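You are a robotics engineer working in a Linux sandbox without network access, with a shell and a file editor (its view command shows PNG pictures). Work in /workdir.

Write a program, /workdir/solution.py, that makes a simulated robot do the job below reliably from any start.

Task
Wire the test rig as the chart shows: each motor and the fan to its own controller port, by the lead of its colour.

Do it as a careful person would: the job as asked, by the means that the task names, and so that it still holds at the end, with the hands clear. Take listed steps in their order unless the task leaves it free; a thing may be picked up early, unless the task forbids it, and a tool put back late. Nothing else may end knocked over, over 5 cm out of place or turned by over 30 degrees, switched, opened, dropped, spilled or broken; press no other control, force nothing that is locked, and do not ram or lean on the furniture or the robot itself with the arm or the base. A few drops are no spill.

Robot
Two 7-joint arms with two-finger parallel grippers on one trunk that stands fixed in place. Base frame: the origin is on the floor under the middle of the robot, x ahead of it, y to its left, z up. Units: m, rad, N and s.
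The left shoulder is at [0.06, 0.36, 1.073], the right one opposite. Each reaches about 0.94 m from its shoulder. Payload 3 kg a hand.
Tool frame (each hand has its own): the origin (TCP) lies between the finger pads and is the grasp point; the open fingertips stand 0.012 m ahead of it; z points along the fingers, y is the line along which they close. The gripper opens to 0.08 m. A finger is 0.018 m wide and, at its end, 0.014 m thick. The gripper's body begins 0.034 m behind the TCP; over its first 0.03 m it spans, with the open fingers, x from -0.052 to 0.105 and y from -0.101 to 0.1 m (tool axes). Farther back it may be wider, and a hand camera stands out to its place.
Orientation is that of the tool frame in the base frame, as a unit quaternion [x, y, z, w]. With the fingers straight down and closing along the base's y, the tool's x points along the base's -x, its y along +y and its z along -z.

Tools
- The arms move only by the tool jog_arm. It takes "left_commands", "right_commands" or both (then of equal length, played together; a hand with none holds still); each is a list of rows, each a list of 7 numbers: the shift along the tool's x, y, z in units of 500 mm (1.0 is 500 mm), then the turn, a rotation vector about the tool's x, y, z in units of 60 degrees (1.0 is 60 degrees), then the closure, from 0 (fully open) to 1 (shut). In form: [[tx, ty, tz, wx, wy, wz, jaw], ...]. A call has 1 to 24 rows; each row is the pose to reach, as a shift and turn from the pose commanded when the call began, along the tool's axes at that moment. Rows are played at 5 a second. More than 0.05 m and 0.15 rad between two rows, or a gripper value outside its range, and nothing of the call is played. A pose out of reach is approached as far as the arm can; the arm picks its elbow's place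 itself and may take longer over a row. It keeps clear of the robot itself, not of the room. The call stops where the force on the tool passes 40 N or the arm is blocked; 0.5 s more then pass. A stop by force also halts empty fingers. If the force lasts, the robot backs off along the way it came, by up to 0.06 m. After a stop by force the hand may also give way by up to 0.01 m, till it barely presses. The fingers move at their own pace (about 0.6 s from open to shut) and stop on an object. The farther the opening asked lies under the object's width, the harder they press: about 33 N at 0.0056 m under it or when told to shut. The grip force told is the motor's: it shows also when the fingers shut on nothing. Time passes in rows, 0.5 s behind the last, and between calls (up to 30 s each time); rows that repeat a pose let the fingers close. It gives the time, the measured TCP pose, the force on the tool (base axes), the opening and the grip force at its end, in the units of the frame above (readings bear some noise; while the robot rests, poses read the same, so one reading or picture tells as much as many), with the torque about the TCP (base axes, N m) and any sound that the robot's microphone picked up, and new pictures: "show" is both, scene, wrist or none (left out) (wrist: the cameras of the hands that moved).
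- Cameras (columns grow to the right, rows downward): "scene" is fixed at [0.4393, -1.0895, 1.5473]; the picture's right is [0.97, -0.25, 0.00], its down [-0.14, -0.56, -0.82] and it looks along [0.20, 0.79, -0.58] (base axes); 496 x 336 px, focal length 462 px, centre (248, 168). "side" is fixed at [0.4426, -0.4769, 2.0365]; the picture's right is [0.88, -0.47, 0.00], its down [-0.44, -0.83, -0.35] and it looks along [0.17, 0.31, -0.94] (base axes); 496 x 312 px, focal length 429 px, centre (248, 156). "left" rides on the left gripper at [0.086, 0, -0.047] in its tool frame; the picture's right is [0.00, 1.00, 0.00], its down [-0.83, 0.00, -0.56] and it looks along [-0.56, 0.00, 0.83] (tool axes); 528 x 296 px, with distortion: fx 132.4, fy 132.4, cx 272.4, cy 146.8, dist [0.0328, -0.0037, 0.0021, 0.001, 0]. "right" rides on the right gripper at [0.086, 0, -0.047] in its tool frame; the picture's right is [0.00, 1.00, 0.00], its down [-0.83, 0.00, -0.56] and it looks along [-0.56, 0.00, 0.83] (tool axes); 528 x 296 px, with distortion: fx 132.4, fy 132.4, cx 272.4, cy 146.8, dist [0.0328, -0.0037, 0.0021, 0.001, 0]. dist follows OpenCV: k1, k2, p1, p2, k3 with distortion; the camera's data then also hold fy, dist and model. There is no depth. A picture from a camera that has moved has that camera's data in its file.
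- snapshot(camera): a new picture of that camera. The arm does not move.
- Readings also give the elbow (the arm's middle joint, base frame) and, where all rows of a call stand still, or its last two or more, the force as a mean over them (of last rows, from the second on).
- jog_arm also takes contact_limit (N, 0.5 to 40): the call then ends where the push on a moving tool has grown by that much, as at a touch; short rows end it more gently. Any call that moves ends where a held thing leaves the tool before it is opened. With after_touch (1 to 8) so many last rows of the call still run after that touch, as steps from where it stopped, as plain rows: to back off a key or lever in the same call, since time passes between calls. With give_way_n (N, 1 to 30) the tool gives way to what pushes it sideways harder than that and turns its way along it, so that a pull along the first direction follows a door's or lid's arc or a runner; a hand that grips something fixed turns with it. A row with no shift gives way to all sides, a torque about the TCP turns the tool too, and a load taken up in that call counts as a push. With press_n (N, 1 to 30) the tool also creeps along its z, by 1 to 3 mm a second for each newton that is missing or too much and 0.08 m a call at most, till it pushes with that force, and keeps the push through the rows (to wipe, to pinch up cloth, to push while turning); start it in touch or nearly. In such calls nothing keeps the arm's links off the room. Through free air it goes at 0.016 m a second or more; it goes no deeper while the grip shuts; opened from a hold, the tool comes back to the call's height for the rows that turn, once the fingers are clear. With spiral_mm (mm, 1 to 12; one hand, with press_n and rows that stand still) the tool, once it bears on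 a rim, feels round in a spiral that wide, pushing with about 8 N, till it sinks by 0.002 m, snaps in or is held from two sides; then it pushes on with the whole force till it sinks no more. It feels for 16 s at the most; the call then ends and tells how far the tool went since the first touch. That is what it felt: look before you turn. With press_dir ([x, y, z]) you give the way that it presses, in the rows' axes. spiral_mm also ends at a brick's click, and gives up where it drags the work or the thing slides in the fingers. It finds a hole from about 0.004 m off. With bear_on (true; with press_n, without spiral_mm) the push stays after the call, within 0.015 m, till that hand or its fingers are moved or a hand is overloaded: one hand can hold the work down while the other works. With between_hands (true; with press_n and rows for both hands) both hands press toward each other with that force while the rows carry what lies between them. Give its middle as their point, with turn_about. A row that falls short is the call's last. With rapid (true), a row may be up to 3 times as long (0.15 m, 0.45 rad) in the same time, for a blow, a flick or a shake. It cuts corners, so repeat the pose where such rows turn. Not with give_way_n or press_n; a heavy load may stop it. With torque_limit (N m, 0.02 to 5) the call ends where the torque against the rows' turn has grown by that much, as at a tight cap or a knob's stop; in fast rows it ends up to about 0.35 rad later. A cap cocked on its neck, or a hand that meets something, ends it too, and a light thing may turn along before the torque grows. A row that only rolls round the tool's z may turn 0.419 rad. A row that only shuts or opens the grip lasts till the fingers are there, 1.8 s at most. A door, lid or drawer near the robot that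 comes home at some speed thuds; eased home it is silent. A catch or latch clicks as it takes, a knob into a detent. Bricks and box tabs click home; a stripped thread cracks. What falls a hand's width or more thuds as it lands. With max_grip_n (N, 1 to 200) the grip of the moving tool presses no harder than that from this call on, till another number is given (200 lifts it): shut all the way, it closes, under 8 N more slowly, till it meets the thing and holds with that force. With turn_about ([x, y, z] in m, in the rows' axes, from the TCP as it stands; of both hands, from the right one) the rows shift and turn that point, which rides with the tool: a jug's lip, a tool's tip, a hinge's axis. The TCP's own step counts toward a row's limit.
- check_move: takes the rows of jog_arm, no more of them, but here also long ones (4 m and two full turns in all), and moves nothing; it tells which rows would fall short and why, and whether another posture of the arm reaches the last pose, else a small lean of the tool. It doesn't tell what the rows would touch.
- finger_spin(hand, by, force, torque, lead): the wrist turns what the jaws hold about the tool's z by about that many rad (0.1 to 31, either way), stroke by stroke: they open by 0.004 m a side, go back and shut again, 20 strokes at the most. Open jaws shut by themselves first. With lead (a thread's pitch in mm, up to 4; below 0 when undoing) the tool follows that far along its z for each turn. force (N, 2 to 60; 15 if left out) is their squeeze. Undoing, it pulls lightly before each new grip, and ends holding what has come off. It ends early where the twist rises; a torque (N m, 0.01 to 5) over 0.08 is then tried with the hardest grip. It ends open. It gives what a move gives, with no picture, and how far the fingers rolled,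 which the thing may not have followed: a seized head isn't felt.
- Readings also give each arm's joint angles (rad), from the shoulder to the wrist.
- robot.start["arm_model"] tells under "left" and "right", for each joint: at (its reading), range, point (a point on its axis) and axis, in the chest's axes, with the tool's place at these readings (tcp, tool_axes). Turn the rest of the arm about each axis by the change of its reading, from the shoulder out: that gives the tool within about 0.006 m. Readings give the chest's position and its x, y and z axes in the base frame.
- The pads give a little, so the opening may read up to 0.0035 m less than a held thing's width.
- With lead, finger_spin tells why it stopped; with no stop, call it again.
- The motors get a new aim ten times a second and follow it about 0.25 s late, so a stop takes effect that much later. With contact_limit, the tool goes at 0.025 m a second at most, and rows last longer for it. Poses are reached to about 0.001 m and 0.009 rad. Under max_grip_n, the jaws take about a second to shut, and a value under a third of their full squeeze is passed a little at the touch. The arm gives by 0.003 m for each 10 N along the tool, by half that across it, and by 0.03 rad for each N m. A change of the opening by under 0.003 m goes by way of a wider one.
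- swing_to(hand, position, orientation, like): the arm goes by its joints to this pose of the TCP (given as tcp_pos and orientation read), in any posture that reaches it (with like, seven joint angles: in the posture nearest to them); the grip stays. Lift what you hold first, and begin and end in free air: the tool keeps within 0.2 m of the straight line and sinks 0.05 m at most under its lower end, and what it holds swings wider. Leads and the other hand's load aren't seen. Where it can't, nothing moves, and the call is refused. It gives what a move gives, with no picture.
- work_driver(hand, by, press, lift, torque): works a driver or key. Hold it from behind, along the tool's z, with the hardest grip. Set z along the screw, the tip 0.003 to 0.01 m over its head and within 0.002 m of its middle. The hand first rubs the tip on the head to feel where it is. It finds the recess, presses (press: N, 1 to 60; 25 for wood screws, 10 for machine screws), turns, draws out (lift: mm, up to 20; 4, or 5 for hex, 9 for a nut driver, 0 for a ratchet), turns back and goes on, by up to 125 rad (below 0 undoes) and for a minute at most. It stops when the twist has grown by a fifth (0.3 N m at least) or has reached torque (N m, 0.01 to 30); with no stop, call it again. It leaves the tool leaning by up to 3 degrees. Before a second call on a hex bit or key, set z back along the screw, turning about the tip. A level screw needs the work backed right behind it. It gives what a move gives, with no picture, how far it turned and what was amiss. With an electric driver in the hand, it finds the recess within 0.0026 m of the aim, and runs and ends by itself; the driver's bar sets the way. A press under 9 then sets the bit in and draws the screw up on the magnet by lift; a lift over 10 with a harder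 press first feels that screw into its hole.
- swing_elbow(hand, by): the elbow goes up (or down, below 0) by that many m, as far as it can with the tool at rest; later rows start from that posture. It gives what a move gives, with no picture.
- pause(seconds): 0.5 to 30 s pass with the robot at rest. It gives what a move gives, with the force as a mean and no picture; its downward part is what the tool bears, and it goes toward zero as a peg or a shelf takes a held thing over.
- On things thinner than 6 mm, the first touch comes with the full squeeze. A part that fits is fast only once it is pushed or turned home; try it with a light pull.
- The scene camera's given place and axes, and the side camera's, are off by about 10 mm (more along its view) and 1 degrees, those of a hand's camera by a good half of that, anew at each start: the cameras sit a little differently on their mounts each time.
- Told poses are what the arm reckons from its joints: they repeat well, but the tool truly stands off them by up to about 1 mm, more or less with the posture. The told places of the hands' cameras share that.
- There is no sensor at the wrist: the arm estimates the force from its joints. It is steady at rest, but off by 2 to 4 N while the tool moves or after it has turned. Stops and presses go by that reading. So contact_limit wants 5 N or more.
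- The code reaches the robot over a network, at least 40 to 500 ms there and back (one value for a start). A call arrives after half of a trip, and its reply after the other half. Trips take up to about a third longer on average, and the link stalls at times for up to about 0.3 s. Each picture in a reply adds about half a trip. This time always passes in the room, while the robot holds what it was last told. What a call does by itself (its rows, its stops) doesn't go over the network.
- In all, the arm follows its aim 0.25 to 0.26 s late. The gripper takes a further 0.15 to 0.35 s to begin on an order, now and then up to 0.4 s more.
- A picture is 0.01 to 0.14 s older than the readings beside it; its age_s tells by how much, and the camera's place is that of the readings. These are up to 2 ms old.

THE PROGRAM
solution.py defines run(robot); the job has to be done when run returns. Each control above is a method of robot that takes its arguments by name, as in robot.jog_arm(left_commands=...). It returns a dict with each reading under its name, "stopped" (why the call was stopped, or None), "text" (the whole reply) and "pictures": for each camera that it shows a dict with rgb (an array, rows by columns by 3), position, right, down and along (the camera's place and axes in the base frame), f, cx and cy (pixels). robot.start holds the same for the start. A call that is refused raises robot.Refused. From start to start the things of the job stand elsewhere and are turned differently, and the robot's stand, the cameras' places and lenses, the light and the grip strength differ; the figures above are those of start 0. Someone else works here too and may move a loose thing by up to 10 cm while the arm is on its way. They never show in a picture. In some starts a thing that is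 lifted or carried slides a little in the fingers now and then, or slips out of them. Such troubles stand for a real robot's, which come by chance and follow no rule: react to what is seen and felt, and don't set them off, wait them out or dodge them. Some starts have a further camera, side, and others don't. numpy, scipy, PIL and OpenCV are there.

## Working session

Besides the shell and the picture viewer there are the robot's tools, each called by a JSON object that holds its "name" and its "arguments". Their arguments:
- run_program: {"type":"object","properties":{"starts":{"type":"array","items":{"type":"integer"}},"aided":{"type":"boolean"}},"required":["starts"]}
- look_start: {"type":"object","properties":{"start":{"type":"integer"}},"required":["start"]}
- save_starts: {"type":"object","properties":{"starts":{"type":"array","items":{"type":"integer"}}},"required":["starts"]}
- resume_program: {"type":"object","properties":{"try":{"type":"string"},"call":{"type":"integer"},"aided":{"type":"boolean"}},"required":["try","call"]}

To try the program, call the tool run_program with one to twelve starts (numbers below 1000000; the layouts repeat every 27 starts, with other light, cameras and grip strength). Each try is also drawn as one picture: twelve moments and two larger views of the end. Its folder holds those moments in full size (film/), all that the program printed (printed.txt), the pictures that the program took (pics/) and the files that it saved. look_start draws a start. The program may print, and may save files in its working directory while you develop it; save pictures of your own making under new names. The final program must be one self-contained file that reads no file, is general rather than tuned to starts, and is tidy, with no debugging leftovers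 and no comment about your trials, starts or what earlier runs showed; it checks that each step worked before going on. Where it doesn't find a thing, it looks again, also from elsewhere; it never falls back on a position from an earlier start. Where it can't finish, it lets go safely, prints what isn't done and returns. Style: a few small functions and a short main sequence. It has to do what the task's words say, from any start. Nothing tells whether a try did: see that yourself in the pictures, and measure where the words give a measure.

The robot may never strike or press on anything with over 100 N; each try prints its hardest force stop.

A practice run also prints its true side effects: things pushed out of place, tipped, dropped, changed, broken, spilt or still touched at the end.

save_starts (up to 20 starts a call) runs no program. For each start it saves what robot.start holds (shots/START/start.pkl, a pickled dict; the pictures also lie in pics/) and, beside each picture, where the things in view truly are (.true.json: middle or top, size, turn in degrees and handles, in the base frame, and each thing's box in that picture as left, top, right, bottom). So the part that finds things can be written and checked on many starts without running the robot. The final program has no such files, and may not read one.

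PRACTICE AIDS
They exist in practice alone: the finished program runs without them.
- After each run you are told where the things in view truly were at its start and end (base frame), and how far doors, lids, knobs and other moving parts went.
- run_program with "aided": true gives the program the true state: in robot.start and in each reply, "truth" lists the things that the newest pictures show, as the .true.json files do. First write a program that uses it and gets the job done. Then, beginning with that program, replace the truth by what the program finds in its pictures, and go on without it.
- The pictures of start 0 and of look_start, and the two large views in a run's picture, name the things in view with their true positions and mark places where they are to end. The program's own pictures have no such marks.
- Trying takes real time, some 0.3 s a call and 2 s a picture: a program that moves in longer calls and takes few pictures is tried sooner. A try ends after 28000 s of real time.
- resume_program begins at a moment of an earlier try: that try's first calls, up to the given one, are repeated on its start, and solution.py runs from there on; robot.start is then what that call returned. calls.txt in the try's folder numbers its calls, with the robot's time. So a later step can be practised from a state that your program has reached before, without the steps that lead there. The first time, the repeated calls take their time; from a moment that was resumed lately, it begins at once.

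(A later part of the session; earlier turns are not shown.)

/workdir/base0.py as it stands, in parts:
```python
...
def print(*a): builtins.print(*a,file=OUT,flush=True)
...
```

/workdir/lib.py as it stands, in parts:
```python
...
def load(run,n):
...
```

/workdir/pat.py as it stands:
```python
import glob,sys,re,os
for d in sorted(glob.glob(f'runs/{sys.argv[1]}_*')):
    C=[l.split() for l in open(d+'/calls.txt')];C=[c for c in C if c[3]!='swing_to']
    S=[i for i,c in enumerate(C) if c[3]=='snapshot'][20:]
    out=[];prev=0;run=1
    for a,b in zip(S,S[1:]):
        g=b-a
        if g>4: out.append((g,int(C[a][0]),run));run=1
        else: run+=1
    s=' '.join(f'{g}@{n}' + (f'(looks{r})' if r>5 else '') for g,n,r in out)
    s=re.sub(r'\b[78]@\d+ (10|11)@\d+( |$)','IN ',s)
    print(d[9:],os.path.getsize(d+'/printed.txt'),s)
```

```bash
cd /workdir; python pat.py 036
```

```text
start244 0 IN IN IN IN 15@162 IN IN IN IN IN IN 15@346 15@365 15@384 15@403 15@422 15@441 15@461 15@480 15@499 14@518
start245 0 7@61(looks7) 10@68 7@91(looks7) 10@98 IN 15@145 IN IN 8@226(looks7) 10@234 IN IN IN IN 15@359 15@378 15@397 15@417 15@436 15@455 15@474 15@493 15@512 14@532
start248 0 IN IN IN IN IN IN IN IN IN IN 15@324 14@343 15@361 14@380 15@398 15@417 15@436 15@456 15@475 15@494 15@513 14@532
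start249 0 IN IN IN IN 14@161 IN IN IN 14@263 IN IN IN 15@367 15@387 15@406 15@425 15@444 15@463 15@482 15@501 15@520 14@539
start251 0 14@57 14@81 IN IN IN IN IN IN IN IN IN IN 15@373 15@392 15@411 15@430 15@449 15@468 15@487 15@506 15@525 14@544
start252 0 IN 14@84 IN IN IN IN IN 15@240 IN IN IN IN 15@370 15@389 15@408 15@427 15@446 14@466 15@484 15@503 15@522 15@541 14@560
start253 0 IN IN IN IN IN 11@187 11@207 IN IN IN 15@307 IN IN 14@384 15@402 15@421 15@440 15@459 15@478 15@497 15@516 15@535 15@554 14@573
start254 0 IN IN IN IN 14@162 IN IN IN IN IN IN 15@344 15@363 15@382 15@401 14@420 15@438 15@457 15@476 15@496 15@515 14@534
start255 0 IN IN IN IN IN IN 14@217 IN IN IN IN 15@346 15@365 15@384 15@403 15@422 14@442 14@460 15@478 15@497 15@516 15@535 14@554
start257 0 IN IN IN IN 14@163 IN 14@212 15@235 14@259 12@282 IN IN IN IN IN 15@435 15@455 15@474 15@493 15@512 15@531 15@550 14@569 15@587 15@606 14@625
start259 0 IN IN IN IN 14@164 IN IN IN IN IN IN 15@348 15@367 15@386 15@405 15@424 15@444 15@463 15@482 15@501 14@520
start260 0 IN IN IN IN IN IN IN IN IN IN 15@322 15@342 15@361 15@380 15@399 15@418 15@437 15@456 14@475 15@493 14@512
```

```bash
cd /workdir && cat > snap.py <<'E'
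import cv2,glob,numpy as np
def snap(d,call):
    C=[l.split() for l in open(d+'/calls.txt')];S=[int(c[0]) for c in C if c[3]=='snapshot']
    F=[f for f in sorted(glob.glob(d+'/pics/*.png')) if not f.split('/')[-1].startswith('000')]
    return cv2.imread(F[S.index(min(s for s in S if s>=call))])[:, 90:450]
def durs(d,a,b):
    C=[l.split() for l in open(d+'/calls.txt')]
    print(d,a,' '.join(f'{c[3][:2]}{float(c[1])-float(p[1]):.1f}' for p,c in zip(C[a-1:],C[a:b])))
E
python - <<'E'
from snap import *
r=lambda n:f'runs/036_start{n}'
durs(r(253),187,199);durs(r(253),207,219);durs(r(257),282,296)
im=np.vstack([np.hstack([snap(r(253),187),snap(r(253),207),snap(r(253),227)]),np.hstack([snap(r(257),259),snap(r(257),282),snap(r(257),304)])])
cv2.imwrite('v/a.png',cv2.resize(im,None,fx=1.6,fy=1.6,interpolation=cv2.INTER_CUBIC))
E
```

```text
runs/036_start253 187 jo2.9 jo1.1 jo2.2 jo1.8 jo2.5 jo1.8 jo1.3 jo1.7 jo1.7 jo2.5 sn0.0 jo0.8
runs/036_start253 207 jo2.8 jo1.1 jo2.4 jo1.6 jo3.0 jo1.8 jo1.1 jo1.8 jo1.5 jo2.6 sn0.1 jo0.8
runs/036_start257 282 jo3.5 jo1.3 jo3.4 jo2.4 jo1.9 jo2.9 jo1.9 jo1.3 jo1.9 jo2.5 sw1.3 jo1.7 sn0.2 jo2.6
```

View /workdir/v/a.png

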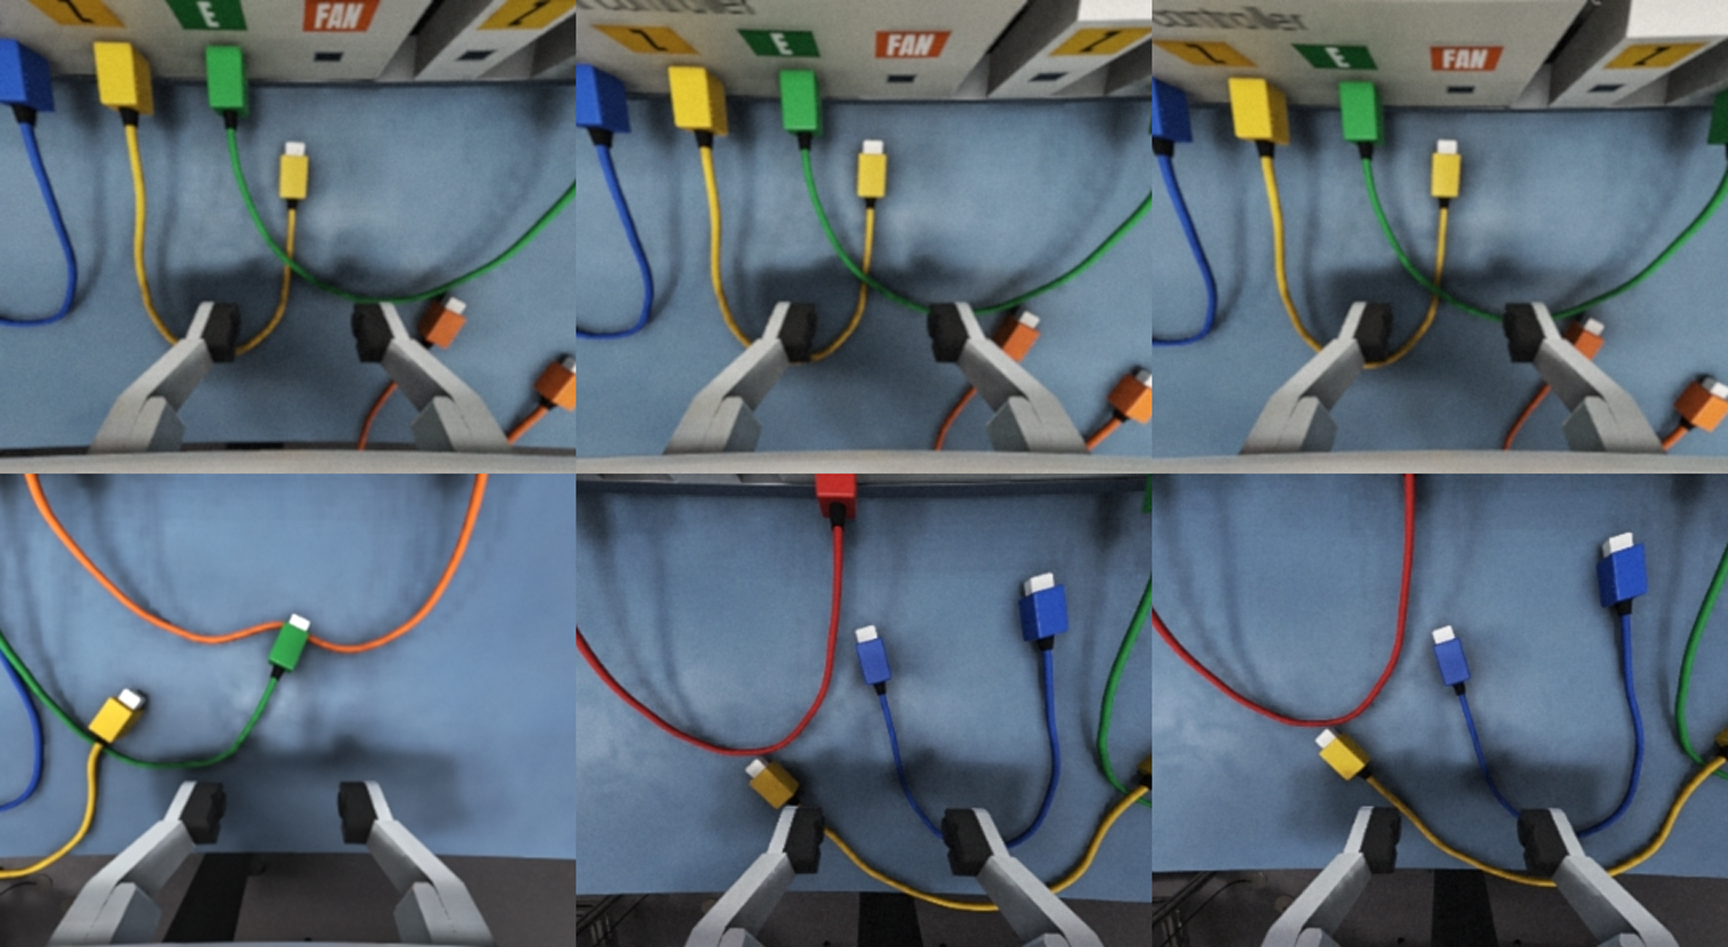

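```bash
cd /workdir && cat > solution.py <<'E'
def run(robot):
    s = robot.start
    print(s["stopped"], [(s[h + "_gripper_width"], s[h + "_tcp_pos"], s[h + "_ft_force"]) for h in ("left", "right")], s["text"][:250])
E
```

```text
(no output)
```

{"name": "resume_program", "arguments": {"try": "036_start253", "call": 192}}

```text
start 253: the program ran to its end; ended at 301 s after 0 calls; force stops 0; side effects: none; picture: runs/037_start253/film.png
truly, at the start (base frame, m): red lead middle [0.668, 0.222, 0.743]; red plug middle [0.731, 0.305, 0.746], turned -66.0 degrees; red plug middle [0.772, 0.213, 0.746], turned -66.0 degrees; blue lead middle [0.645, 0.082, 0.743]; blue plug middle [0.726, 0.148, 0.746], turned -80.0 degrees; blue plug middle [0.744, 0.049, 0.746], turned -80.0 degrees; yellow lead middle [0.654, -0.048, 0.743]; yellow plug middle [0.749, -0.005, 0.746], turned -94.0 degrees; yellow plug middle [0.741, -0.105, 0.746], turned -94.0 degrees; green lead middle [0.635, -0.102, 0.744]; green plug middle [0.731, -0.061, 0.746], turned -95.0 degrees; green plug middle [0.721, -0.161, 0.746], turned -95.0 degrees; orange lead middle [0.538, -0.212, 0.742]; orange plug middle [0.642, -0.209, 0.746], turned -117.0 degrees; orange plug middle [0.597, -0.298, 0.746], turned -117.0 degrees
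truly, at the end (base frame, m): red lead middle [0.668, 0.222, 0.743]; red plug middle [0.731, 0.305, 0.746], turned -66.0 degrees; red plug middle [0.772, 0.213, 0.746], turned -66.0 degrees; blue lead middle [0.693, 0.081, 0.757]; blue plug middle [0.782, 0.14, 0.77], turned -90.0 degrees; blue plug middle [0.782, 0.023, 0.771], turned -90.0 degrees; yellow lead middle [0.677, -0.055, 0.752]; yellow plug middle [0.782, -0.025, 0.771], turned -90.0 degrees; yellow plug middle [0.751, -0.109, 0.752], turned -92.0 degrees; green lead middle [0.7, -0.164, 0.757]; green plug middle [0.782, -0.074, 0.77], turned -90.0 degrees; green plug middle [0.782, -0.255, 0.771], turned -90.0 degrees; orange lead middle [0.538, -0.212, 0.742]; orange plug middle [0.642, -0.209, 0.746], turned -117.0 degrees; orange plug middle [0.597, -0.298, 0.746], turned -117.0 degrees; wiring chart middle [1.002, 0.035, 0.873], turned -90.0 degrees
None [(0.0504, [0.5801, 0.5, 1.0194], [0.4, -2.1, 0.1]), (0.0, [0.7376, -0.1044, 0.8042], [-0.1, -0.7, -1.9])] time_s: 301.3
left_tcp_pos: [0.5801, 0.5, 1.0194]
left_orientation: [0.99, 0.101, 0.098, -0.008]
left_ft_force: [0.4, -2.1, 0.1]
left_ft_torque: [0.57, -0.05, 0.04]
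left_gripper_width: 0.0504
left_gripper_force: 0.1
left_joint angles: [0.068, -0.052,
```

{"name": "resume_program", "arguments": {"try": "036_start253", "call": 212}}

```text
start 253: the program ran to its end; ended at 330 s after 0 calls; force stops 0; side effects: lead z b is still touched; picture: runs/038_start253/film.png
truly, at the start (base frame, m): red lead middle [0.668, 0.222, 0.743]; red plug middle [0.731, 0.305, 0.746], turned -66.0 degrees; red plug middle [0.772, 0.213, 0.746], turned -66.0 degrees; blue lead middle [0.645, 0.082, 0.743]; blue plug middle [0.726, 0.148, 0.746], turned -80.0 degrees; blue plug middle [0.744, 0.049, 0.746], turned -80.0 degrees; yellow lead middle [0.654, -0.048, 0.743]; yellow plug middle [0.749, -0.005, 0.746], turned -94.0 degrees; yellow plug middle [0.741, -0.105, 0.746], turned -94.0 degrees; green lead middle [0.635, -0.102, 0.744]; green plug middle [0.731, -0.061, 0.746], turned -95.0 degrees; green plug middle [0.721, -0.161, 0.746], turned -95.0 degrees; orange lead middle [0.538, -0.212, 0.742]; orange plug middle [0.642, -0.209, 0.746], turned -117.0 degrees; orange plug middle [0.597, -0.298, 0.746], turned -117.0 degrees
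truly, at the end (base frame, m): red lead middle [0.668, 0.222, 0.743]; red plug middle [0.731, 0.305, 0.746], turned -66.0 degrees; red plug middle [0.772, 0.213, 0.746], turned -66.0 degrees; blue lead middle [0.693, 0.081, 0.757]; blue plug middle [0.782, 0.14, 0.77], turned -90.0 degrees; blue plug middle [0.782, 0.023, 0.771], turned -90.0 degrees; yellow lead middle [0.679, -0.059, 0.762]; yellow plug middle [0.782, -0.025, 0.771], turned -90.0 degrees; yellow plug middle [0.752, -0.109, 0.792], turned -92.0 degrees; green lead middle [0.699, -0.164, 0.773]; green plug middle [0.782, -0.074, 0.77], turned -90.0 degrees; green plug middle [0.782, -0.255, 0.771], turned -90.0 degrees; orange lead middle [0.538, -0.212, 0.742]; orange plug middle [0.642, -0.209, 0.746], turned -117.0 degrees; orange plug middle [0.597, -0.298, 0.746], turned -117.0 degrees; wiring chart middle [1.002, 0.035, 0.873], turned -90.0 degrees
None [(0.0504, [0.5794, 0.5002, 1.0201], [0.4, -0.2, -0.3]), (0.0154, [0.748, -0.1083, 0.8045], [-0.1, 1.0, -2.3])] time_s: 329.6
left_tcp_pos: [0.5794, 0.5002, 1.0201]
left_orientation: [0.99, 0.098, 0.097, -0.011]
left_ft_force: [0.4, -0.2, -0.3]
left_ft_torque: [0.12, -0.1, 0.07]
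left_gripper_width: 0.0504
left_gripper_force: 0.1
left_joint angles: [0.049, -0.0
```

{"name": "resume_program", "arguments": {"try": "036_start257", "call": 288}}

```text
start 257: the program ran to its end; ended at 514 s after 0 calls; force stops 0; side effects: none; picture: runs/039_start257/film.png
truly, at the start (base frame, m): red lead middle [0.683, 0.281, 0.743]; red plug middle [0.787, 0.276, 0.746], turned -121.0 degrees; red plug middle [0.735, 0.191, 0.746], turned -121.0 degrees; blue lead middle [0.63, -0.019, 0.743]; blue plug middle [0.705, 0.054, 0.746], turned -75.0 degrees; blue plug middle [0.732, -0.043, 0.746], turned -75.0 degrees; yellow lead middle [0.657, -0.038, 0.745]; yellow plug middle [0.751, 0.012, 0.746], turned -96.0 degrees; yellow plug middle [0.741, -0.088, 0.746], turned -96.0 degrees; green lead middle [0.576, -0.142, 0.743]; green plug middle [0.664, -0.086, 0.746], turned -86.0 degrees; green plug middle [0.671, -0.186, 0.746], turned -86.0 degrees; orange lead middle [0.632, -0.337, 0.743]; orange plug middle [0.719, -0.279, 0.746], turned -85.0 degrees; orange plug middle [0.727, -0.379, 0.746], turned -85.0 degrees
truly, at the end (base frame, m): red lead middle [0.695, 0.14, 0.756]; red plug middle [0.782, 0.209, 0.77], turned -90.0 degrees; red plug middle [0.782, 0.071, 0.77], turned -91.0 degrees; blue lead middle [0.623, -0.027, 0.743]; blue plug middle [0.685, 0.051, 0.746], turned -72.0 degrees; blue plug middle [0.732, -0.043, 0.746], turned -75.0 degrees; yellow lead middle [0.565, -0.015, 0.743]; yellow plug middle [0.625, 0.119, 0.746], turned -47.0 degrees; yellow plug middle [0.642, -0.132, 0.747], turned -133.0 degrees; green lead middle [0.661, -0.133, 0.751]; green plug middle [0.782, -0.073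, 0.77], turned -89.0 degrees; green plug middle [0.694, -0.241, 0.749], turned -116.0 degrees; orange lead middle [0.706, -0.223, 0.756]; orange plug middle [0.782, -0.122, 0.77], turned -90.0 degrees; orange plug middle [0.782, -0.32, 0.77], turned -90.0 degrees; wiring chart middle [1.068, 0.069, 0.873], turned -80.0 degrees
stopped in row 4 (left hand): the held thing left the tool; the commanded pose is now the measured one [(0.0, [0.6767, 0.0443, 0.8045], [-1.0, -0.4, 0.1]), (0.05, [0.5799, -0.5003, 1.0201], [-1.4, -0.5, 0.7])] time_s: 513.5
left_tcp_pos: [0.6767, 0.0443, 0.8045]
left_orientation: [0.968, 0.127, 0.214, -0.028]
left_ft_force: [-1.0, -0.4, 0.1]
left_ft_torque: [-0.07, 0.06, 0.07]
left_gripper_width: 0.0
left_gripper_force: 18.5
left_joint angles: [0.71, 0.745
```

```bash
cd /workdir && cp final_v8.py solution.py && cmp solution.py runs/036_start260/solution.py && echo restored
```

```text
restored
```

```bash
cd /workdir && ls runs/036_start257/film; python - <<'E'
import json,glob
for s in (14,10,0,1,2):
    f=glob.glob(f'shots/{s}/pics/*scene*.true.json')[0];j=json.load(open(f));j=j if isinstance(j,list) else j.get('things',j)
    print(s,[{k:v for k,v in t.items() if k!='box'} for t in j if 'chart' in t['name']])
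E
```

```text
00_0s.png
01_46s.png
02_90s.png
03_128s.png
04_182s.png
05_252s.png
06_354s.png
07_493s.png
08_687s.png
09_802s.png
10_938s.png
11_1063s.png
14 []
10 []
0 []
1 []
2 []
```

View /workdir/runs/036_start257/film.png

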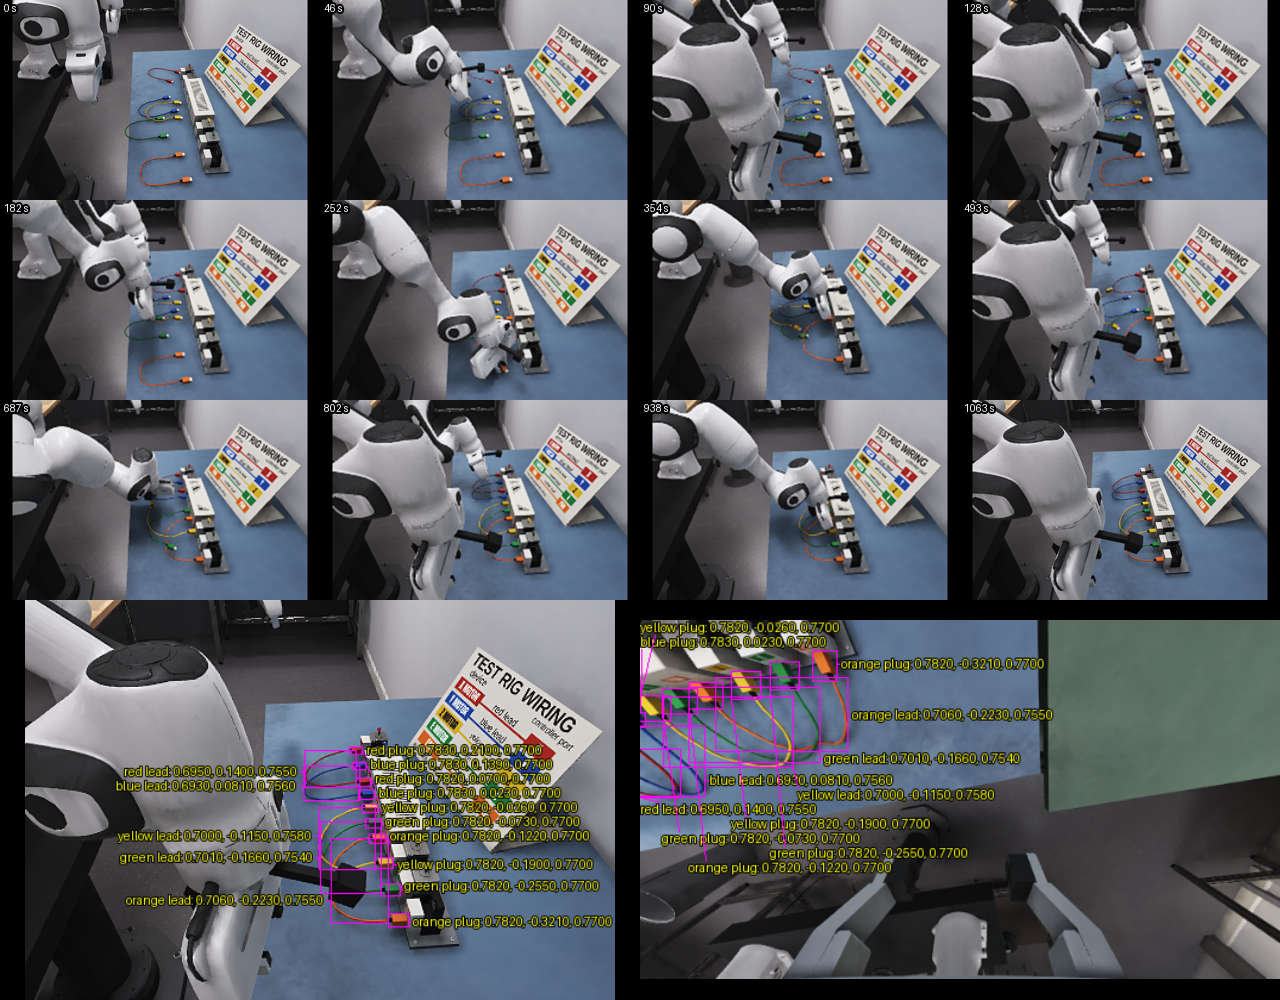

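```bash
cd /workdir && python - <<'E'
import cv2,numpy as np
a,b=(np.float32(cv2.imread('runs/036_start257/film/'+f,0)) for f in('00_0s.png','11_1063s.png'))
h,w=a.shape;s=np.s_[int(.1*h):int(.6*h),int(.68*w):]
print(a.shape,cv2.phaseCorrelate(a[s],b[s]))
E
cmp solution.py final_v8.py && echo final file in place
```

```text
(400, 640) ((0.001576760812156408, -0.0007847682013135682), 0.9992672558239213)
final file in place
```

{"name": "run_program", "arguments": {"starts": [261,262,268,269,5017,20444,77123,130008,345671,512090,700301,999983]}}

```text
start 261: the program ran to its end; ended at 1246 s after 753 calls; force stops 0; side effects: none; picture: runs/040_start261/film.png
truly, at the start (base frame, m): red lead middle [0.621, 0.316, 0.743]; red plug middle [0.725, 0.32, 0.746], turned -117.0 degrees; red plug middle [0.68, 0.23, 0.746], turned -117.0 degrees; blue lead middle [0.629, 0.129, 0.743]; blue plug middle [0.724, 0.171, 0.746], turned -95.0 degrees; blue plug middle [0.716, 0.071, 0.746], turned -95.0 degrees; yellow lead middle [0.665, -0.004, 0.743]; yellow plug middle [0.769, 0.0, 0.746], turned -117.0 degrees; yellow plug middle [0.724, -0.09, 0.746], turned -117.0 degrees; green lead middle [0.648, -0.187, 0.743]; green plug middle [0.761, -0.163, 0.746], turned -124.0 degrees; green plug middle [0.705, -0.246, 0.746], turned -124.0 degrees; orange lead middle [0.521, -0.201, 0.739]; orange plug middle [0.624, -0.191, 0.747], turned -113.0 degrees; orange plug middle [0.585, -0.283, 0.746], turned -113.0 degrees
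truly, at the end (base frame, m): red lead middle [0.695, 0.141, 0.758]; red plug middle [0.782, 0.21, 0.77], turned -90.0 degrees; red plug middle [0.782, 0.071, 0.77], turned -90.0 degrees; blue lead middle [0.693, 0.082, 0.756]; blue plug middle [0.783, 0.14, 0.77], turned -90.0 degrees; blue plug middle [0.782, 0.023, 0.77], turned -90.0 degrees; yellow lead middle [0.698, -0.108, 0.755]; yellow plug middle [0.782, -0.025, 0.77], turned -90.0 degrees; yellow plug middle [0.782, -0.19, 0.77], turned -90.0 degrees; green lead middle [0.706, -0.196, 0.749]; green plug middle [0.778, -0.08, 0.763], turned -71.0 degrees; green plug middle [0.782, -0.255, 0.77], turned -90.0 degrees; orange lead middle [0.703, -0.22, 0.758]; orange plug middle [0.782, -0.121, 0.77], turned -89.0 degrees; orange plug middle [0.782, -0.32, 0.77], turned -91.0 degrees
Not wired: green (too many tries have failed).

start 262: the program ran to its end; ended at 893 s after 559 calls; force stops 0; side effects: none; picture: runs/040_start262/film.png
truly, at the start (base frame, m): red lead middle [0.671, 0.229, 0.743]; red plug middle [0.774, 0.234, 0.746], turned -116.0 degrees; red plug middle [0.732, 0.144, 0.746], turned -116.0 degrees; blue lead middle [0.53, 0.025, 0.741]; blue plug middle [0.607, 0.096, 0.746], turned -76.0 degrees; blue plug middle [0.631, -0.001, 0.746], turned -76.0 degrees; yellow lead middle [0.653, 0.042, 0.747]; yellow plug middle [0.751, 0.071, 0.746], turned -102.0 degrees; yellow plug middle [0.73, -0.027, 0.746], turned -102.0 degrees; green lead middle [0.648, -0.09, 0.743]; green plug middle [0.752, -0.089, 0.746], turned -118.0 degrees; green plug middle [0.705, -0.177, 0.746], turned -118.0 degrees; orange lead middle [0.645, -0.317, 0.743]; orange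 plug middle [0.713, -0.237, 0.746], turned -69.0 degrees; orange plug middle [0.749, -0.331, 0.746], turned -69.0 degrees
truly, at the end (base frame, m): red lead middle [0.695, 0.19, 0.756]; red plug middle [0.783, 0.26, 0.77], turned -90.0 degrees; red plug middle [0.782, 0.121, 0.77], turned -90.0 degrees; blue lead middle [0.693, 0.136, 0.757]; blue plug middle [0.783, 0.19, 0.77], turned -90.0 degrees; blue plug middle [0.782, 0.072, 0.77], turned -90.0 degrees; yellow lead middle [0.699, -0.058, 0.757]; yellow plug middle [0.782, 0.025, 0.77], turned -90.0 degrees; yellow plug middle [0.782, -0.14, 0.77], turned -90.0 degrees; green lead middle [0.7, -0.114, 0.755]; green plug middle [0.782, -0.023, 0.77], turned -90.0 degrees; green plug middle [0.782, -0.205, 0.77], turned -91.0 degrees; orange lead middle [0.702, -0.17, 0.761]; orange plug middle [0.782, -0.071, 0.77], turned -89.0 degrees; orange plug middle [0.782, -0.27, 0.77], turned -90.0 degrees

start 268: the program ran to its end; ended at 856 s after 561 calls; force stops 0; side effects: none; picture: runs/040_start268/film.png
truly, at the start (base frame, m): red lead middle [0.635, 0.235, 0.743]; red plug middle [0.729, 0.279, 0.746], turned -93.0 degrees; red plug middle [0.724, 0.179, 0.746], turned -93.0 degrees; blue lead middle [0.585, -0.032, 0.744]; blue plug middle [0.679, 0.016, 0.747], turned -91.0 degrees; blue plug middle [0.675, -0.085, 0.746], turned -92.0 degrees; yellow lead middle [0.672, 0.04, 0.743]; yellow plug middle [0.772, 0.068, 0.746], turned -103.0 degrees; yellow plug middle [0.75, -0.03, 0.746], turned -103.0 degrees; green lead middle [0.588, -0.221, 0.743]; green plug middle [0.687, -0.187, 0.746], turned -99.0 degrees; green plug middle [0.671, -0.285, 0.746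], turned -99.0 degrees; orange lead middle [0.709, -0.451, 0.743]; orange plug middle [0.753, -0.357, 0.746], turned -54.0 degrees; orange plug middle [0.812, -0.437, 0.746], turned -54.0 degrees
truly, at the end (base frame, m): red lead middle [0.695, 0.091, 0.756]; red plug middle [0.782, 0.16, 0.77], turned -90.0 degrees; red plug middle [0.782, 0.021, 0.77], turned -90.0 degrees; blue lead middle [0.693, 0.032, 0.757]; blue plug middle [0.782, 0.09, 0.77], turned -90.0 degrees; blue plug middle [0.782, -0.027, 0.77], turned -90.0 degrees; yellow lead middle [0.697, -0.157, 0.758]; yellow plug middle [0.782, -0.075, 0.77], turned -90.0 degrees; yellow plug middle [0.782, -0.24, 0.77], turned -90.0 degrees; green lead middle [0.701, -0.213, 0.755]; green plug middle [0.782, -0.123, 0.77], turned -90.0 degrees; green plug middle [0.782, -0.305, 0.77], turned -91.0 degrees; orange lead middle [0.703, -0.27, 0.757]; orange plug middle [0.782, -0.171, 0.77], turned -90.0 degrees; orange plug middle [0.782, -0.37, 0.77], turned -90.0 degrees

start 269: the program ran to its end; ended at 924 s after 560 calls; force stops 0; side effects: none; picture: runs/040_start269/film.png
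truly, at the start (base frame, m): red lead middle [0.597, 0.261, 0.743]; red plug middle [0.684, 0.319, 0.746], turned -85.0 degrees; red plug middle [0.693, 0.219, 0.746], turned -85.0 degrees; blue lead middle [0.642, 0.043, 0.743]; blue plug middle [0.746, 0.049, 0.746], turned -115.0 degrees; blue plug middle [0.703, -0.041, 0.746], turned -114.0 degrees; yellow lead middle [0.633, -0.052, 0.744]; yellow plug middle [0.719, 0.006, 0.746], turned -87.0 degrees; yellow plug middle [0.728, -0.095, 0.746], turned -85.0 degrees; green lead middle [0.59, -0.166, 0.743]; green plug middle [0.69, -0.139, 0.746], turned -103.0 degrees; green plug middle [0.667, -0.236, 0.746], turned -103.0 degrees; orange lead middle [0.567, -0.313, 0.743]; orange plug middle [0.667, -0.283, 0.746], turned -102.0 degrees; orange plug middle [0.645, -0.381, 0.746], turned -102.0 degrees
truly, at the end (base frame, m): red lead middle [0.695, 0.14, 0.757]; red plug middle [0.783, 0.21, 0.77], turned -90.0 degrees; red plug middle [0.782, 0.071, 0.77], turned -90.0 degrees; blue lead middle [0.693, 0.081, 0.756]; blue plug middle [0.783, 0.14, 0.77], turned -90.0 degrees; blue plug middle [0.782, 0.023, 0.77], turned -90.0 degrees; yellow lead middle [0.697, -0.108, 0.758]; yellow plug middle [0.782, -0.025, 0.77], turned -90.0 degrees; yellow plug middle [0.782, -0.19, 0.77], turned -90.0 degrees; green lead middle [0.7, -0.164, 0.754]; green plug middle [0.782, -0.073, 0.77], turned -90.0 degrees; green plug middle [0.782, -0.255, 0.77], turned -90.0 degrees; orange lead middle [0.703, -0.22, 0.757]; orange plug middle [0.782, -0.121, 0.77], turned -90.0 degrees; orange plug middle [0.782, -0.32, 0.77], turned -90.0 degrees

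start 5017: the program ran to its end; ended at 1016 s after 632 calls; force stops 0; side effects: none; picture: runs/040_start5017/film.png
truly, at the start (base frame, m): red lead middle [0.554, 0.117, 0.742]; red plug middle [0.643, 0.171, 0.746], turned -87.0 degrees; red plug middle [0.647, 0.071, 0.746], turned -87.0 degrees; blue lead middle [0.555, -0.015, 0.743]; blue plug middle [0.652, 0.023, 0.746], turned -97.0 degrees; blue plug middle [0.64, -0.076, 0.747], turned -97.0 degrees; yellow lead middle [0.657, -0.093, 0.743]; yellow plug middle [0.75, -0.046, 0.746], turned -92.0 degrees; yellow plug middle [0.747, -0.146, 0.746], turned -92.0 degrees; green lead middle [0.601, -0.285, 0.743]; green plug middle [0.693, -0.237, 0.746], turned -91.0 degrees; green plug middle [0.691, -0.337, 0.746], turned -91.0 degrees; orange lead middle [0.676, -0.466, 0.743]; orange plug middle [0.747, -0.389, 0.746], turned -71.0 degrees; orange plug middle [0.779, -0.484, 0.746], turned -71.0 degrees
truly, at the end (base frame, m): red lead middle [0.695, 0.041, 0.758]; red plug middle [0.782, 0.11, 0.77], turned -90.0 degrees; red plug middle [0.782, -0.029, 0.77], turned -90.0 degrees; blue lead middle [0.693, -0.018, 0.756]; blue plug middle [0.782, 0.04, 0.77], turned -90.0 degrees; blue plug middle [0.782, -0.077, 0.77], turned -90.0 degrees; yellow lead middle [0.698, -0.207, 0.756]; yellow plug middle [0.782, -0.125, 0.77], turned -90.0 degrees; yellow plug middle [0.782, -0.29, 0.77], turned -90.0 degrees; green lead middle [0.701, -0.264, 0.757]; green plug middle [0.782, -0.173, 0.77], turned -90.0 degrees; green plug middle [0.783, -0.355, 0.77], turned -90.0 degrees; orange lead middle [0.703, -0.32, 0.759]; orange plug middle [0.782, -0.221, 0.77],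 turned -90.0 degrees; orange plug middle [0.782, -0.42, 0.771], turned -90.0 degrees

start 20444: the program ran to its end; ended at 889 s after 550 calls; force stops 0; side effects: none; picture: runs/040_start20444/film.png
truly, at the start (base frame, m): red lead middle [0.547, 0.27, 0.742]; red plug middle [0.65, 0.283, 0.746], turned -111.0 degrees; red plug middle [0.614, 0.19, 0.747], turned -111.0 degrees; blue lead middle [0.65, 0.192, 0.743]; blue plug middle [0.754, 0.2, 0.746], turned -114.0 degrees; blue plug middle [0.713, 0.109, 0.746], turned -114.0 degrees; yellow lead middle [0.68, 0.02, 0.743]; yellow plug middle [0.774, 0.064, 0.746], turned -94.0 degrees; yellow plug middle [0.768, -0.036, 0.746], turned -94.0 degrees; green lead middle [0.661, -0.146, 0.743]; green plug middle [0.748, -0.09, 0.746], turned -86.0 degrees; green plug middle [0.756, -0.189, 0.746], turned -86.0 degrees; orange lead middle [0.669, -0.389, 0.743]; orange plug middle [0.716, -0.297, 0.746], turned -56.0 degrees; orange plug middle [0.772, -0.379, 0.746], turned -56.0 degrees
truly, at the end (base frame, m): red lead middle [0.695, 0.14, 0.757]; red plug middle [0.782, 0.21, 0.77], turned -90.0 degrees; red plug middle [0.782, 0.071, 0.77], turned -90.0 degrees; blue lead middle [0.693, 0.082, 0.755]; blue plug middle [0.782, 0.14, 0.77], turned -90.0 degrees; blue plug middle [0.782, 0.023, 0.77], turned -90.0 degrees; yellow lead middle [0.698, -0.108, 0.757]; yellow plug middle [0.782, -0.025, 0.77], turned -90.0 degrees; yellow plug middle [0.782, -0.19, 0.77], turned -90.0 degrees; green lead middle [0.701, -0.162, 0.755]; green plug middle [0.782, -0.073, 0.77], turned -90.0 degrees; green plug middle [0.782, -0.255, 0.77], turned -90.0 degrees; orange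 lead middle [0.702, -0.221, 0.761]; orange plug middle [0.782, -0.121, 0.77], turned -89.0 degrees; orange plug middle [0.782, -0.32, 0.77], turned -90.0 degrees

start 77123: the program ran to its end; ended at 918 s after 551 calls; force stops 0; side effects: none; picture: runs/040_start77123/film.png
truly, at the start (base frame, m): red lead middle [0.548, 0.208, 0.742]; red plug middle [0.605, 0.295, 0.746], turned -62.0 degrees; red plug middle [0.652, 0.207, 0.747], turned -62.0 degrees; blue lead middle [0.523, 0.1, 0.741]; blue plug middle [0.617, 0.145, 0.746], turned -93.0 degrees; blue plug middle [0.612, 0.045, 0.746], turned -93.0 degrees; yellow lead middle [0.673, 0.2, 0.743]; yellow plug middle [0.773, 0.229, 0.746], turned -103.0 degrees; yellow plug middle [0.751, 0.131, 0.746], turned -103.0 degrees; green lead middle [0.564, -0.106, 0.743]; green plug middle [0.631, -0.027, 0.746], turned -69.0 degrees; green plug middle [0.667, -0.12, 0.746], turned -69.0 degrees; orange lead middle [0.583, -0.213, 0.743]; orange plug middle [0.687, -0.21, 0.746], turned -117.0 degrees; orange plug middle [0.642, -0.299, 0.746], turned -117.0 degrees
truly, at the end (base frame, m): red lead middle [0.695, 0.24, 0.758]; red plug middle [0.783, 0.31, 0.77], turned -90.0 degrees; red plug middle [0.783, 0.171, 0.77], turned -90.0 degrees; blue lead middle [0.693, 0.181, 0.756]; blue plug middle [0.783, 0.239, 0.77], turned -90.0 degrees; blue plug middle [0.782, 0.123, 0.77], turned -90.0 degrees; yellow lead middle [0.697, -0.008, 0.757]; yellow plug middle [0.782, 0.074, 0.77], turned -90.0 degrees; yellow plug middle [0.782, -0.09, 0.77], turned -90.0 degrees; green lead middle [0.701, -0.064, 0.755]; green plug middle [0.782, 0.027, 0.77], turned -90.0 degrees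; green plug middle [0.782, -0.155, 0.77], turned -90.0 degrees; orange lead middle [0.703, -0.121, 0.758]; orange plug middle [0.782, -0.021, 0.77], turned -90.0 degrees; orange plug middle [0.782, -0.221, 0.77], turned -90.0 degrees

start 130008: the program ran to its end; ended at 993 s after 582 calls; force stops 0; side effects: none; picture: runs/040_start130008/film.png
truly, at the start (base frame, m): red lead middle [0.64, 0.344, 0.743]; red plug middle [0.712, 0.42, 0.746], turned -72.0 degrees; red plug middle [0.743, 0.325, 0.746], turned -72.0 degrees; blue lead middle [0.552, 0.081, 0.742]; blue plug middle [0.638, 0.14, 0.746], turned -84.0 degrees; blue plug middle [0.648, 0.04, 0.746], turned -84.0 degrees; yellow lead middle [0.681, 0.11, 0.743]; yellow plug middle [0.749, 0.18, 0.746], turned -80.0 degrees; yellow plug middle [0.767, 0.082, 0.746], turned -79.0 degrees; green lead middle [0.63, 0.003, 0.745]; green plug middle [0.728, 0.025, 0.746], turned -104.0 degrees; green plug middle [0.704, -0.072, 0.746], turned -104.0 degrees; orange lead middle [0.547, -0.163, 0.742]; orange plug middle [0.625, -0.094, 0.746], turned -78.0 degrees; orange plug middle [0.647, -0.192, 0.746], turned -78.0 degrees
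truly, at the end (base frame, m): red lead middle [0.695, 0.24, 0.756]; red plug middle [0.783, 0.31, 0.77], turned -90.0 degrees; red plug middle [0.782, 0.171, 0.771], turned -90.0 degrees; blue lead middle [0.693, 0.182, 0.757]; blue plug middle [0.783, 0.24, 0.77], turned -90.0 degrees; blue plug middle [0.783, 0.123, 0.77], turned -90.0 degrees; yellow lead middle [0.706, -0.01, 0.762]; yellow plug middle [0.782, 0.075, 0.77], turned -90.0 degrees; yellow plug middle [0.782, -0.09, 0.77], turned -90.0 degrees; green lead middle [0.702, -0.061, 0.757]; green plug middle [0.782, 0.027, 0.77], turned -90.0 degrees; green plug middle [0.782, -0.155, 0.77], turned -90.0 degrees; orange lead middle [0.703, -0.12, 0.758]; orange plug middle [0.782, -0.021, 0.771], turned -90.0 degrees; orange plug middle [0.782, -0.22, 0.77], turned -90.0 degrees

start 345671: the program ran to its end; ended at 977 s after 587 calls; force stops 0; side effects: none; picture: runs/040_start345671/film.png
truly, at the start (base frame, m): red lead middle [0.588, 0.192, 0.743]; red plug middle [0.634, 0.286, 0.746], turned -55.0 degrees; red plug middle [0.692, 0.204, 0.746], turned -55.0 degrees; blue lead middle [0.658, 0.043, 0.743]; blue plug middle [0.713, 0.131, 0.746], turned -61.0 degrees; blue plug middle [0.762, 0.044, 0.746], turned -60.0 degrees; yellow lead middle [0.654, -0.166, 0.747]; yellow plug middle [0.734, -0.1, 0.746], turned -80.0 degrees; yellow plug middle [0.751, -0.198, 0.746], turned -80.0 degrees; green lead middle [0.556, -0.064, 0.743]; green plug middle [0.657, -0.039, 0.746], turned -105.0 degrees; green plug middle [0.632, -0.135, 0.746], turned -105.0 degrees; orange lead middle [0.589, -0.303, 0.743]; orange plug middle [0.693, -0.3, 0.746], turned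 -117.0 degrees; orange plug middle [0.647, -0.389, 0.746], turned -117.0 degrees
truly, at the end (base frame, m): red lead middle [0.695, 0.14, 0.757]; red plug middle [0.783, 0.21, 0.77], turned -90.0 degrees; red plug middle [0.782, 0.07, 0.77], turned -90.0 degrees; blue lead middle [0.693, 0.081, 0.755]; blue plug middle [0.783, 0.14, 0.77], turned -90.0 degrees; blue plug middle [0.782, 0.023, 0.77], turned -90.0 degrees; yellow lead middle [0.699, -0.109, 0.757]; yellow plug middle [0.782, -0.025, 0.77], turned -90.0 degrees; yellow plug middle [0.782, -0.19, 0.77], turned -90.0 degrees; green lead middle [0.7, -0.164, 0.758]; green plug middle [0.782, -0.073, 0.77], turned -90.0 degrees; green plug middle [0.782, -0.255, 0.77], turned -90.0 degrees; orange lead middle [0.703, -0.221, 0.756]; orange plug middle [0.782, -0.121, 0.77], turned -90.0 degrees; orange plug middle [0.782, -0.32, 0.77], turned -90.0 degrees

start 512090: the program ran to its end; ended at 927 s after 618 calls; force stops 0; side effects: none; picture: runs/040_start512090/film.png
truly, at the start (base frame, m): red lead middle [0.522, 0.119, 0.742]; red plug middle [0.609, 0.176, 0.746], turned -85.0 degrees; red plug middle [0.617, 0.077, 0.746], turned -84.0 degrees; blue lead middle [0.56, 0.049, 0.743]; blue plug middle [0.628, 0.126, 0.746], turned -75.0 degrees; blue plug middle [0.668, 0.012, 0.747], turned -85.0 degrees; yellow lead middle [0.651, -0.003, 0.743]; yellow plug middle [0.714, 0.081, 0.746], turned -68.0 degrees; yellow plug middle [0.755, -0.011, 0.746], turned -65.0 degrees; green lead middle [0.654, -0.189, 0.743]; green plug middle [0.742, -0.132, 0.746], turned -84.0 degrees; green plug middle [0.748, -0.232, 0.746], turned -87.0 degrees; orange lead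 middle [0.634, -0.231, 0.744]; orange plug middle [0.731, -0.191, 0.746], turned -97.0 degrees; orange plug middle [0.72, -0.29, 0.746], turned -96.0 degrees
truly, at the end (base frame, m): red lead middle [0.695, 0.141, 0.756]; red plug middle [0.783, 0.21, 0.77], turned -90.0 degrees; red plug middle [0.782, 0.071, 0.77], turned -91.0 degrees; blue lead middle [0.693, 0.081, 0.756]; blue plug middle [0.782, 0.14, 0.77], turned -90.0 degrees; blue plug middle [0.783, 0.023, 0.77], turned -90.0 degrees; yellow lead middle [0.697, -0.108, 0.757]; yellow plug middle [0.782, -0.025, 0.77], turned -90.0 degrees; yellow plug middle [0.782, -0.19, 0.77], turned -90.0 degrees; green lead middle [0.701, -0.164, 0.755]; green plug middle [0.782, -0.073, 0.77], turned -90.0 degrees; green plug middle [0.782, -0.255, 0.77], turned -91.0 degrees; orange lead middle [0.703, -0.22, 0.758]; orange plug middle [0.782, -0.121, 0.77], turned -89.0 degrees; orange plug middle [0.782, -0.32, 0.77], turned -90.0 degrees

start 700301: the program ran to its end; ended at 876 s after 538 calls; force stops 0; side effects: none; picture: runs/040_start700301/film.png
truly, at the start (base frame, m): red lead middle [0.652, 0.218, 0.743]; red plug middle [0.756, 0.212, 0.746], turned -122.0 degrees; red plug middle [0.703, 0.127, 0.746], turned -122.0 degrees; blue lead middle [0.563, -0.014, 0.743]; blue plug middle [0.653, 0.038, 0.746], turned -89.0 degrees; blue plug middle [0.656, -0.062, 0.746], turned -89.0 degrees; yellow lead middle [0.679, -0.119, 0.743]; yellow plug middle [0.759, -0.045, 0.746], turned -82.0 degrees; yellow plug middle [0.773, -0.144, 0.746], turned -82.0 degrees; green lead middle [0.668, -0.242, 0.743]; green plug middle [0.754, -0.183, 0.746], turned -84.0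 degrees; green plug middle [0.764, -0.282, 0.746], turned -84.0 degrees; orange lead middle [0.603, -0.506, 0.743]; orange plug middle [0.671, -0.428, 0.746], turned -70.0 degrees; orange plug middle [0.705, -0.522, 0.746], turned -70.0 degrees
truly, at the end (base frame, m): red lead middle [0.695, 0.04, 0.758]; red plug middle [0.783, 0.11, 0.77], turned -90.0 degrees; red plug middle [0.782, -0.029, 0.77], turned -90.0 degrees; blue lead middle [0.693, -0.019, 0.756]; blue plug middle [0.782, 0.04, 0.77], turned -90.0 degrees; blue plug middle [0.782, -0.077, 0.77], turned -91.0 degrees; yellow lead middle [0.698, -0.215, 0.759]; yellow plug middle [0.782, -0.125, 0.77], turned -90.0 degrees; yellow plug middle [0.782, -0.29, 0.77], turned -91.0 degrees; green lead middle [0.701, -0.264, 0.755]; green plug middle [0.782, -0.173, 0.77], turned -90.0 degrees; green plug middle [0.782, -0.355, 0.77], turned -90.0 degrees; orange lead middle [0.703, -0.32, 0.758]; orange plug middle [0.782, -0.221, 0.77], turned -90.0 degrees; orange plug middle [0.782, -0.42, 0.77], turned -90.0 degrees

start 999983: the program ran to its end; ended at 948 s after 557 calls; force stops 0; side effects: none; picture: runs/040_start999983/film.png
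truly, at the start (base frame, m): red lead middle [0.548, 0.208, 0.742]; red plug middle [0.605, 0.295, 0.746], turned -62.0 degrees; red plug middle [0.652, 0.207, 0.747], turned -62.0 degrees; blue lead middle [0.523, 0.1, 0.741]; blue plug middle [0.617, 0.145, 0.746], turned -93.0 degrees; blue plug middle [0.612, 0.045, 0.746], turned -93.0 degrees; yellow lead middle [0.673, 0.2, 0.743]; yellow plug middle [0.773, 0.229, 0.746], turned -103.0 degrees; yellow plug middle [0.751, 0.131, 0.746], turned -103.0 degrees; green lead middle [0.564, -0.106, 0.743]; green plug middle [0.631, -0.027, 0.746], turned -69.0 degrees; green plug middle [0.667, -0.12, 0.746], turned -69.0 degrees; orange lead middle [0.583, -0.213, 0.743]; orange plug middle [0.687, -0.21, 0.746], turned -117.0 degrees; orange plug middle [0.642, -0.299, 0.746], turned -117.0 degrees
truly, at the end (base frame, m): red lead middle [0.695, 0.24, 0.758]; red plug middle [0.782, 0.31, 0.77], turned -90.0 degrees; red plug middle [0.782, 0.171, 0.77], turned -90.0 degrees; blue lead middle [0.693, 0.181, 0.756]; blue plug middle [0.783, 0.24, 0.77], turned -90.0 degrees; blue plug middle [0.782, 0.123, 0.77], turned -90.0 degrees; yellow lead middle [0.697, -0.008, 0.759]; yellow plug middle [0.782, 0.075, 0.771], turned -90.0 degrees; yellow plug middle [0.782, -0.09, 0.77], turned -90.0 degrees; green lead middle [0.701, -0.064, 0.755]; green plug middle [0.782, 0.026, 0.77], turned -90.0 degrees; green plug middle [0.782, -0.155, 0.77], turned -90.0 degrees; orange lead middle [0.703, -0.121, 0.758]; orange plug middle [0.782, -0.022, 0.77], turned -89.0 degrees; orange plug middle [0.782, -0.22, 0.77], turned -90.0 degrees
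```

```bash
cd /workdir; python pat.py 040
```

```text
start130008 0 IN IN IN IN 12@164 15@185 14@209 IN IN IN IN IN IN 15@392 15@411 15@430 15@449 15@468 15@487 15@506 15@526 15@545 14@564
start20444 0 IN IN IN IN IN IN IN IN IN IN 14@324 15@342 14@361 15@379 15@398 15@417 15@436 15@456 15@475 15@494 15@513 14@532
start261 47 7@61(looks7) 10@68 7@91(looks7) 10@98 7@121(looks7) 10@128 7@152(looks7) 10@159 7@183(looks7) 10@190 15@213(looks7) 7@242(looks7) 10@249 7@272(looks7) 10@279 15@303(looks7) 7@331(looks7) 10@338 8@361(looks7) 10@369 IN 15@415 15@435 15@454 15@473 15@492 11@511 15@526 15@545 15@564 14@583 10@606 10@625 10@644 10@663 10@682 10@701 10@720 10@739
start262 0 15@57 IN IN IN IN IN 15@213 IN IN IN IN IN 15@369 15@389 15@408 15@427 15@446 15@465 15@484 15@503 15@522 14@541
start268 0 IN IN IN IN 14@164 14@187 IN IN IN IN IN IN 15@371 15@390 15@409 15@428 15@447 15@466 15@485 15@504 15@523 14@542
start269 0 IN IN IN IN 14@161 IN IN 15@237 IN IN IN IN 15@370 15@389 15@408 15@427 15@446 15@466 15@485 15@504 15@523 14@542
start345671 0 IN IN IN IN IN IN IN IN 15@267 IN 15@319 15@344 IN 15@397 15@417 15@436 15@455 15@474 15@493 15@512 15@531 15@550 14@569
start5017 0 7@69(looks11) 10@76 7@107(looks11) 10@114 14@134 IN 14@184 14@208 15@231 IN IN IN IN IN IN IN 15@443 15@462 15@481 15@500 15@519 15@538 15@557 15@576 15@595 14@614
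start512090 0 14@57 14@81 IN IN IN IN IN IN IN IN IN IN 15@375 15@394 14@413 15@431 15@450 15@469 15@488 15@507 14@526 14@544 15@562 15@581 14@600
start700301 0 IN 15@83 IN IN IN IN IN IN IN IN IN 15@347 15@366 15@385 15@405 15@424 15@443 15@462 15@481 15@500 14@519
start77123 0 IN IN IN IN 14@161 IN IN IN IN IN IN 15@343 15@362 15@381 15@400 14@419 15@437 15@456 15@475 15@495 15@514 14@533
start999983 0 IN IN IN IN 14@162 14@186 IN IN IN IN IN IN 15@367 15@386 15@405 15@424 15@443 15@462 15@481 15@501 15@520 14@539
```

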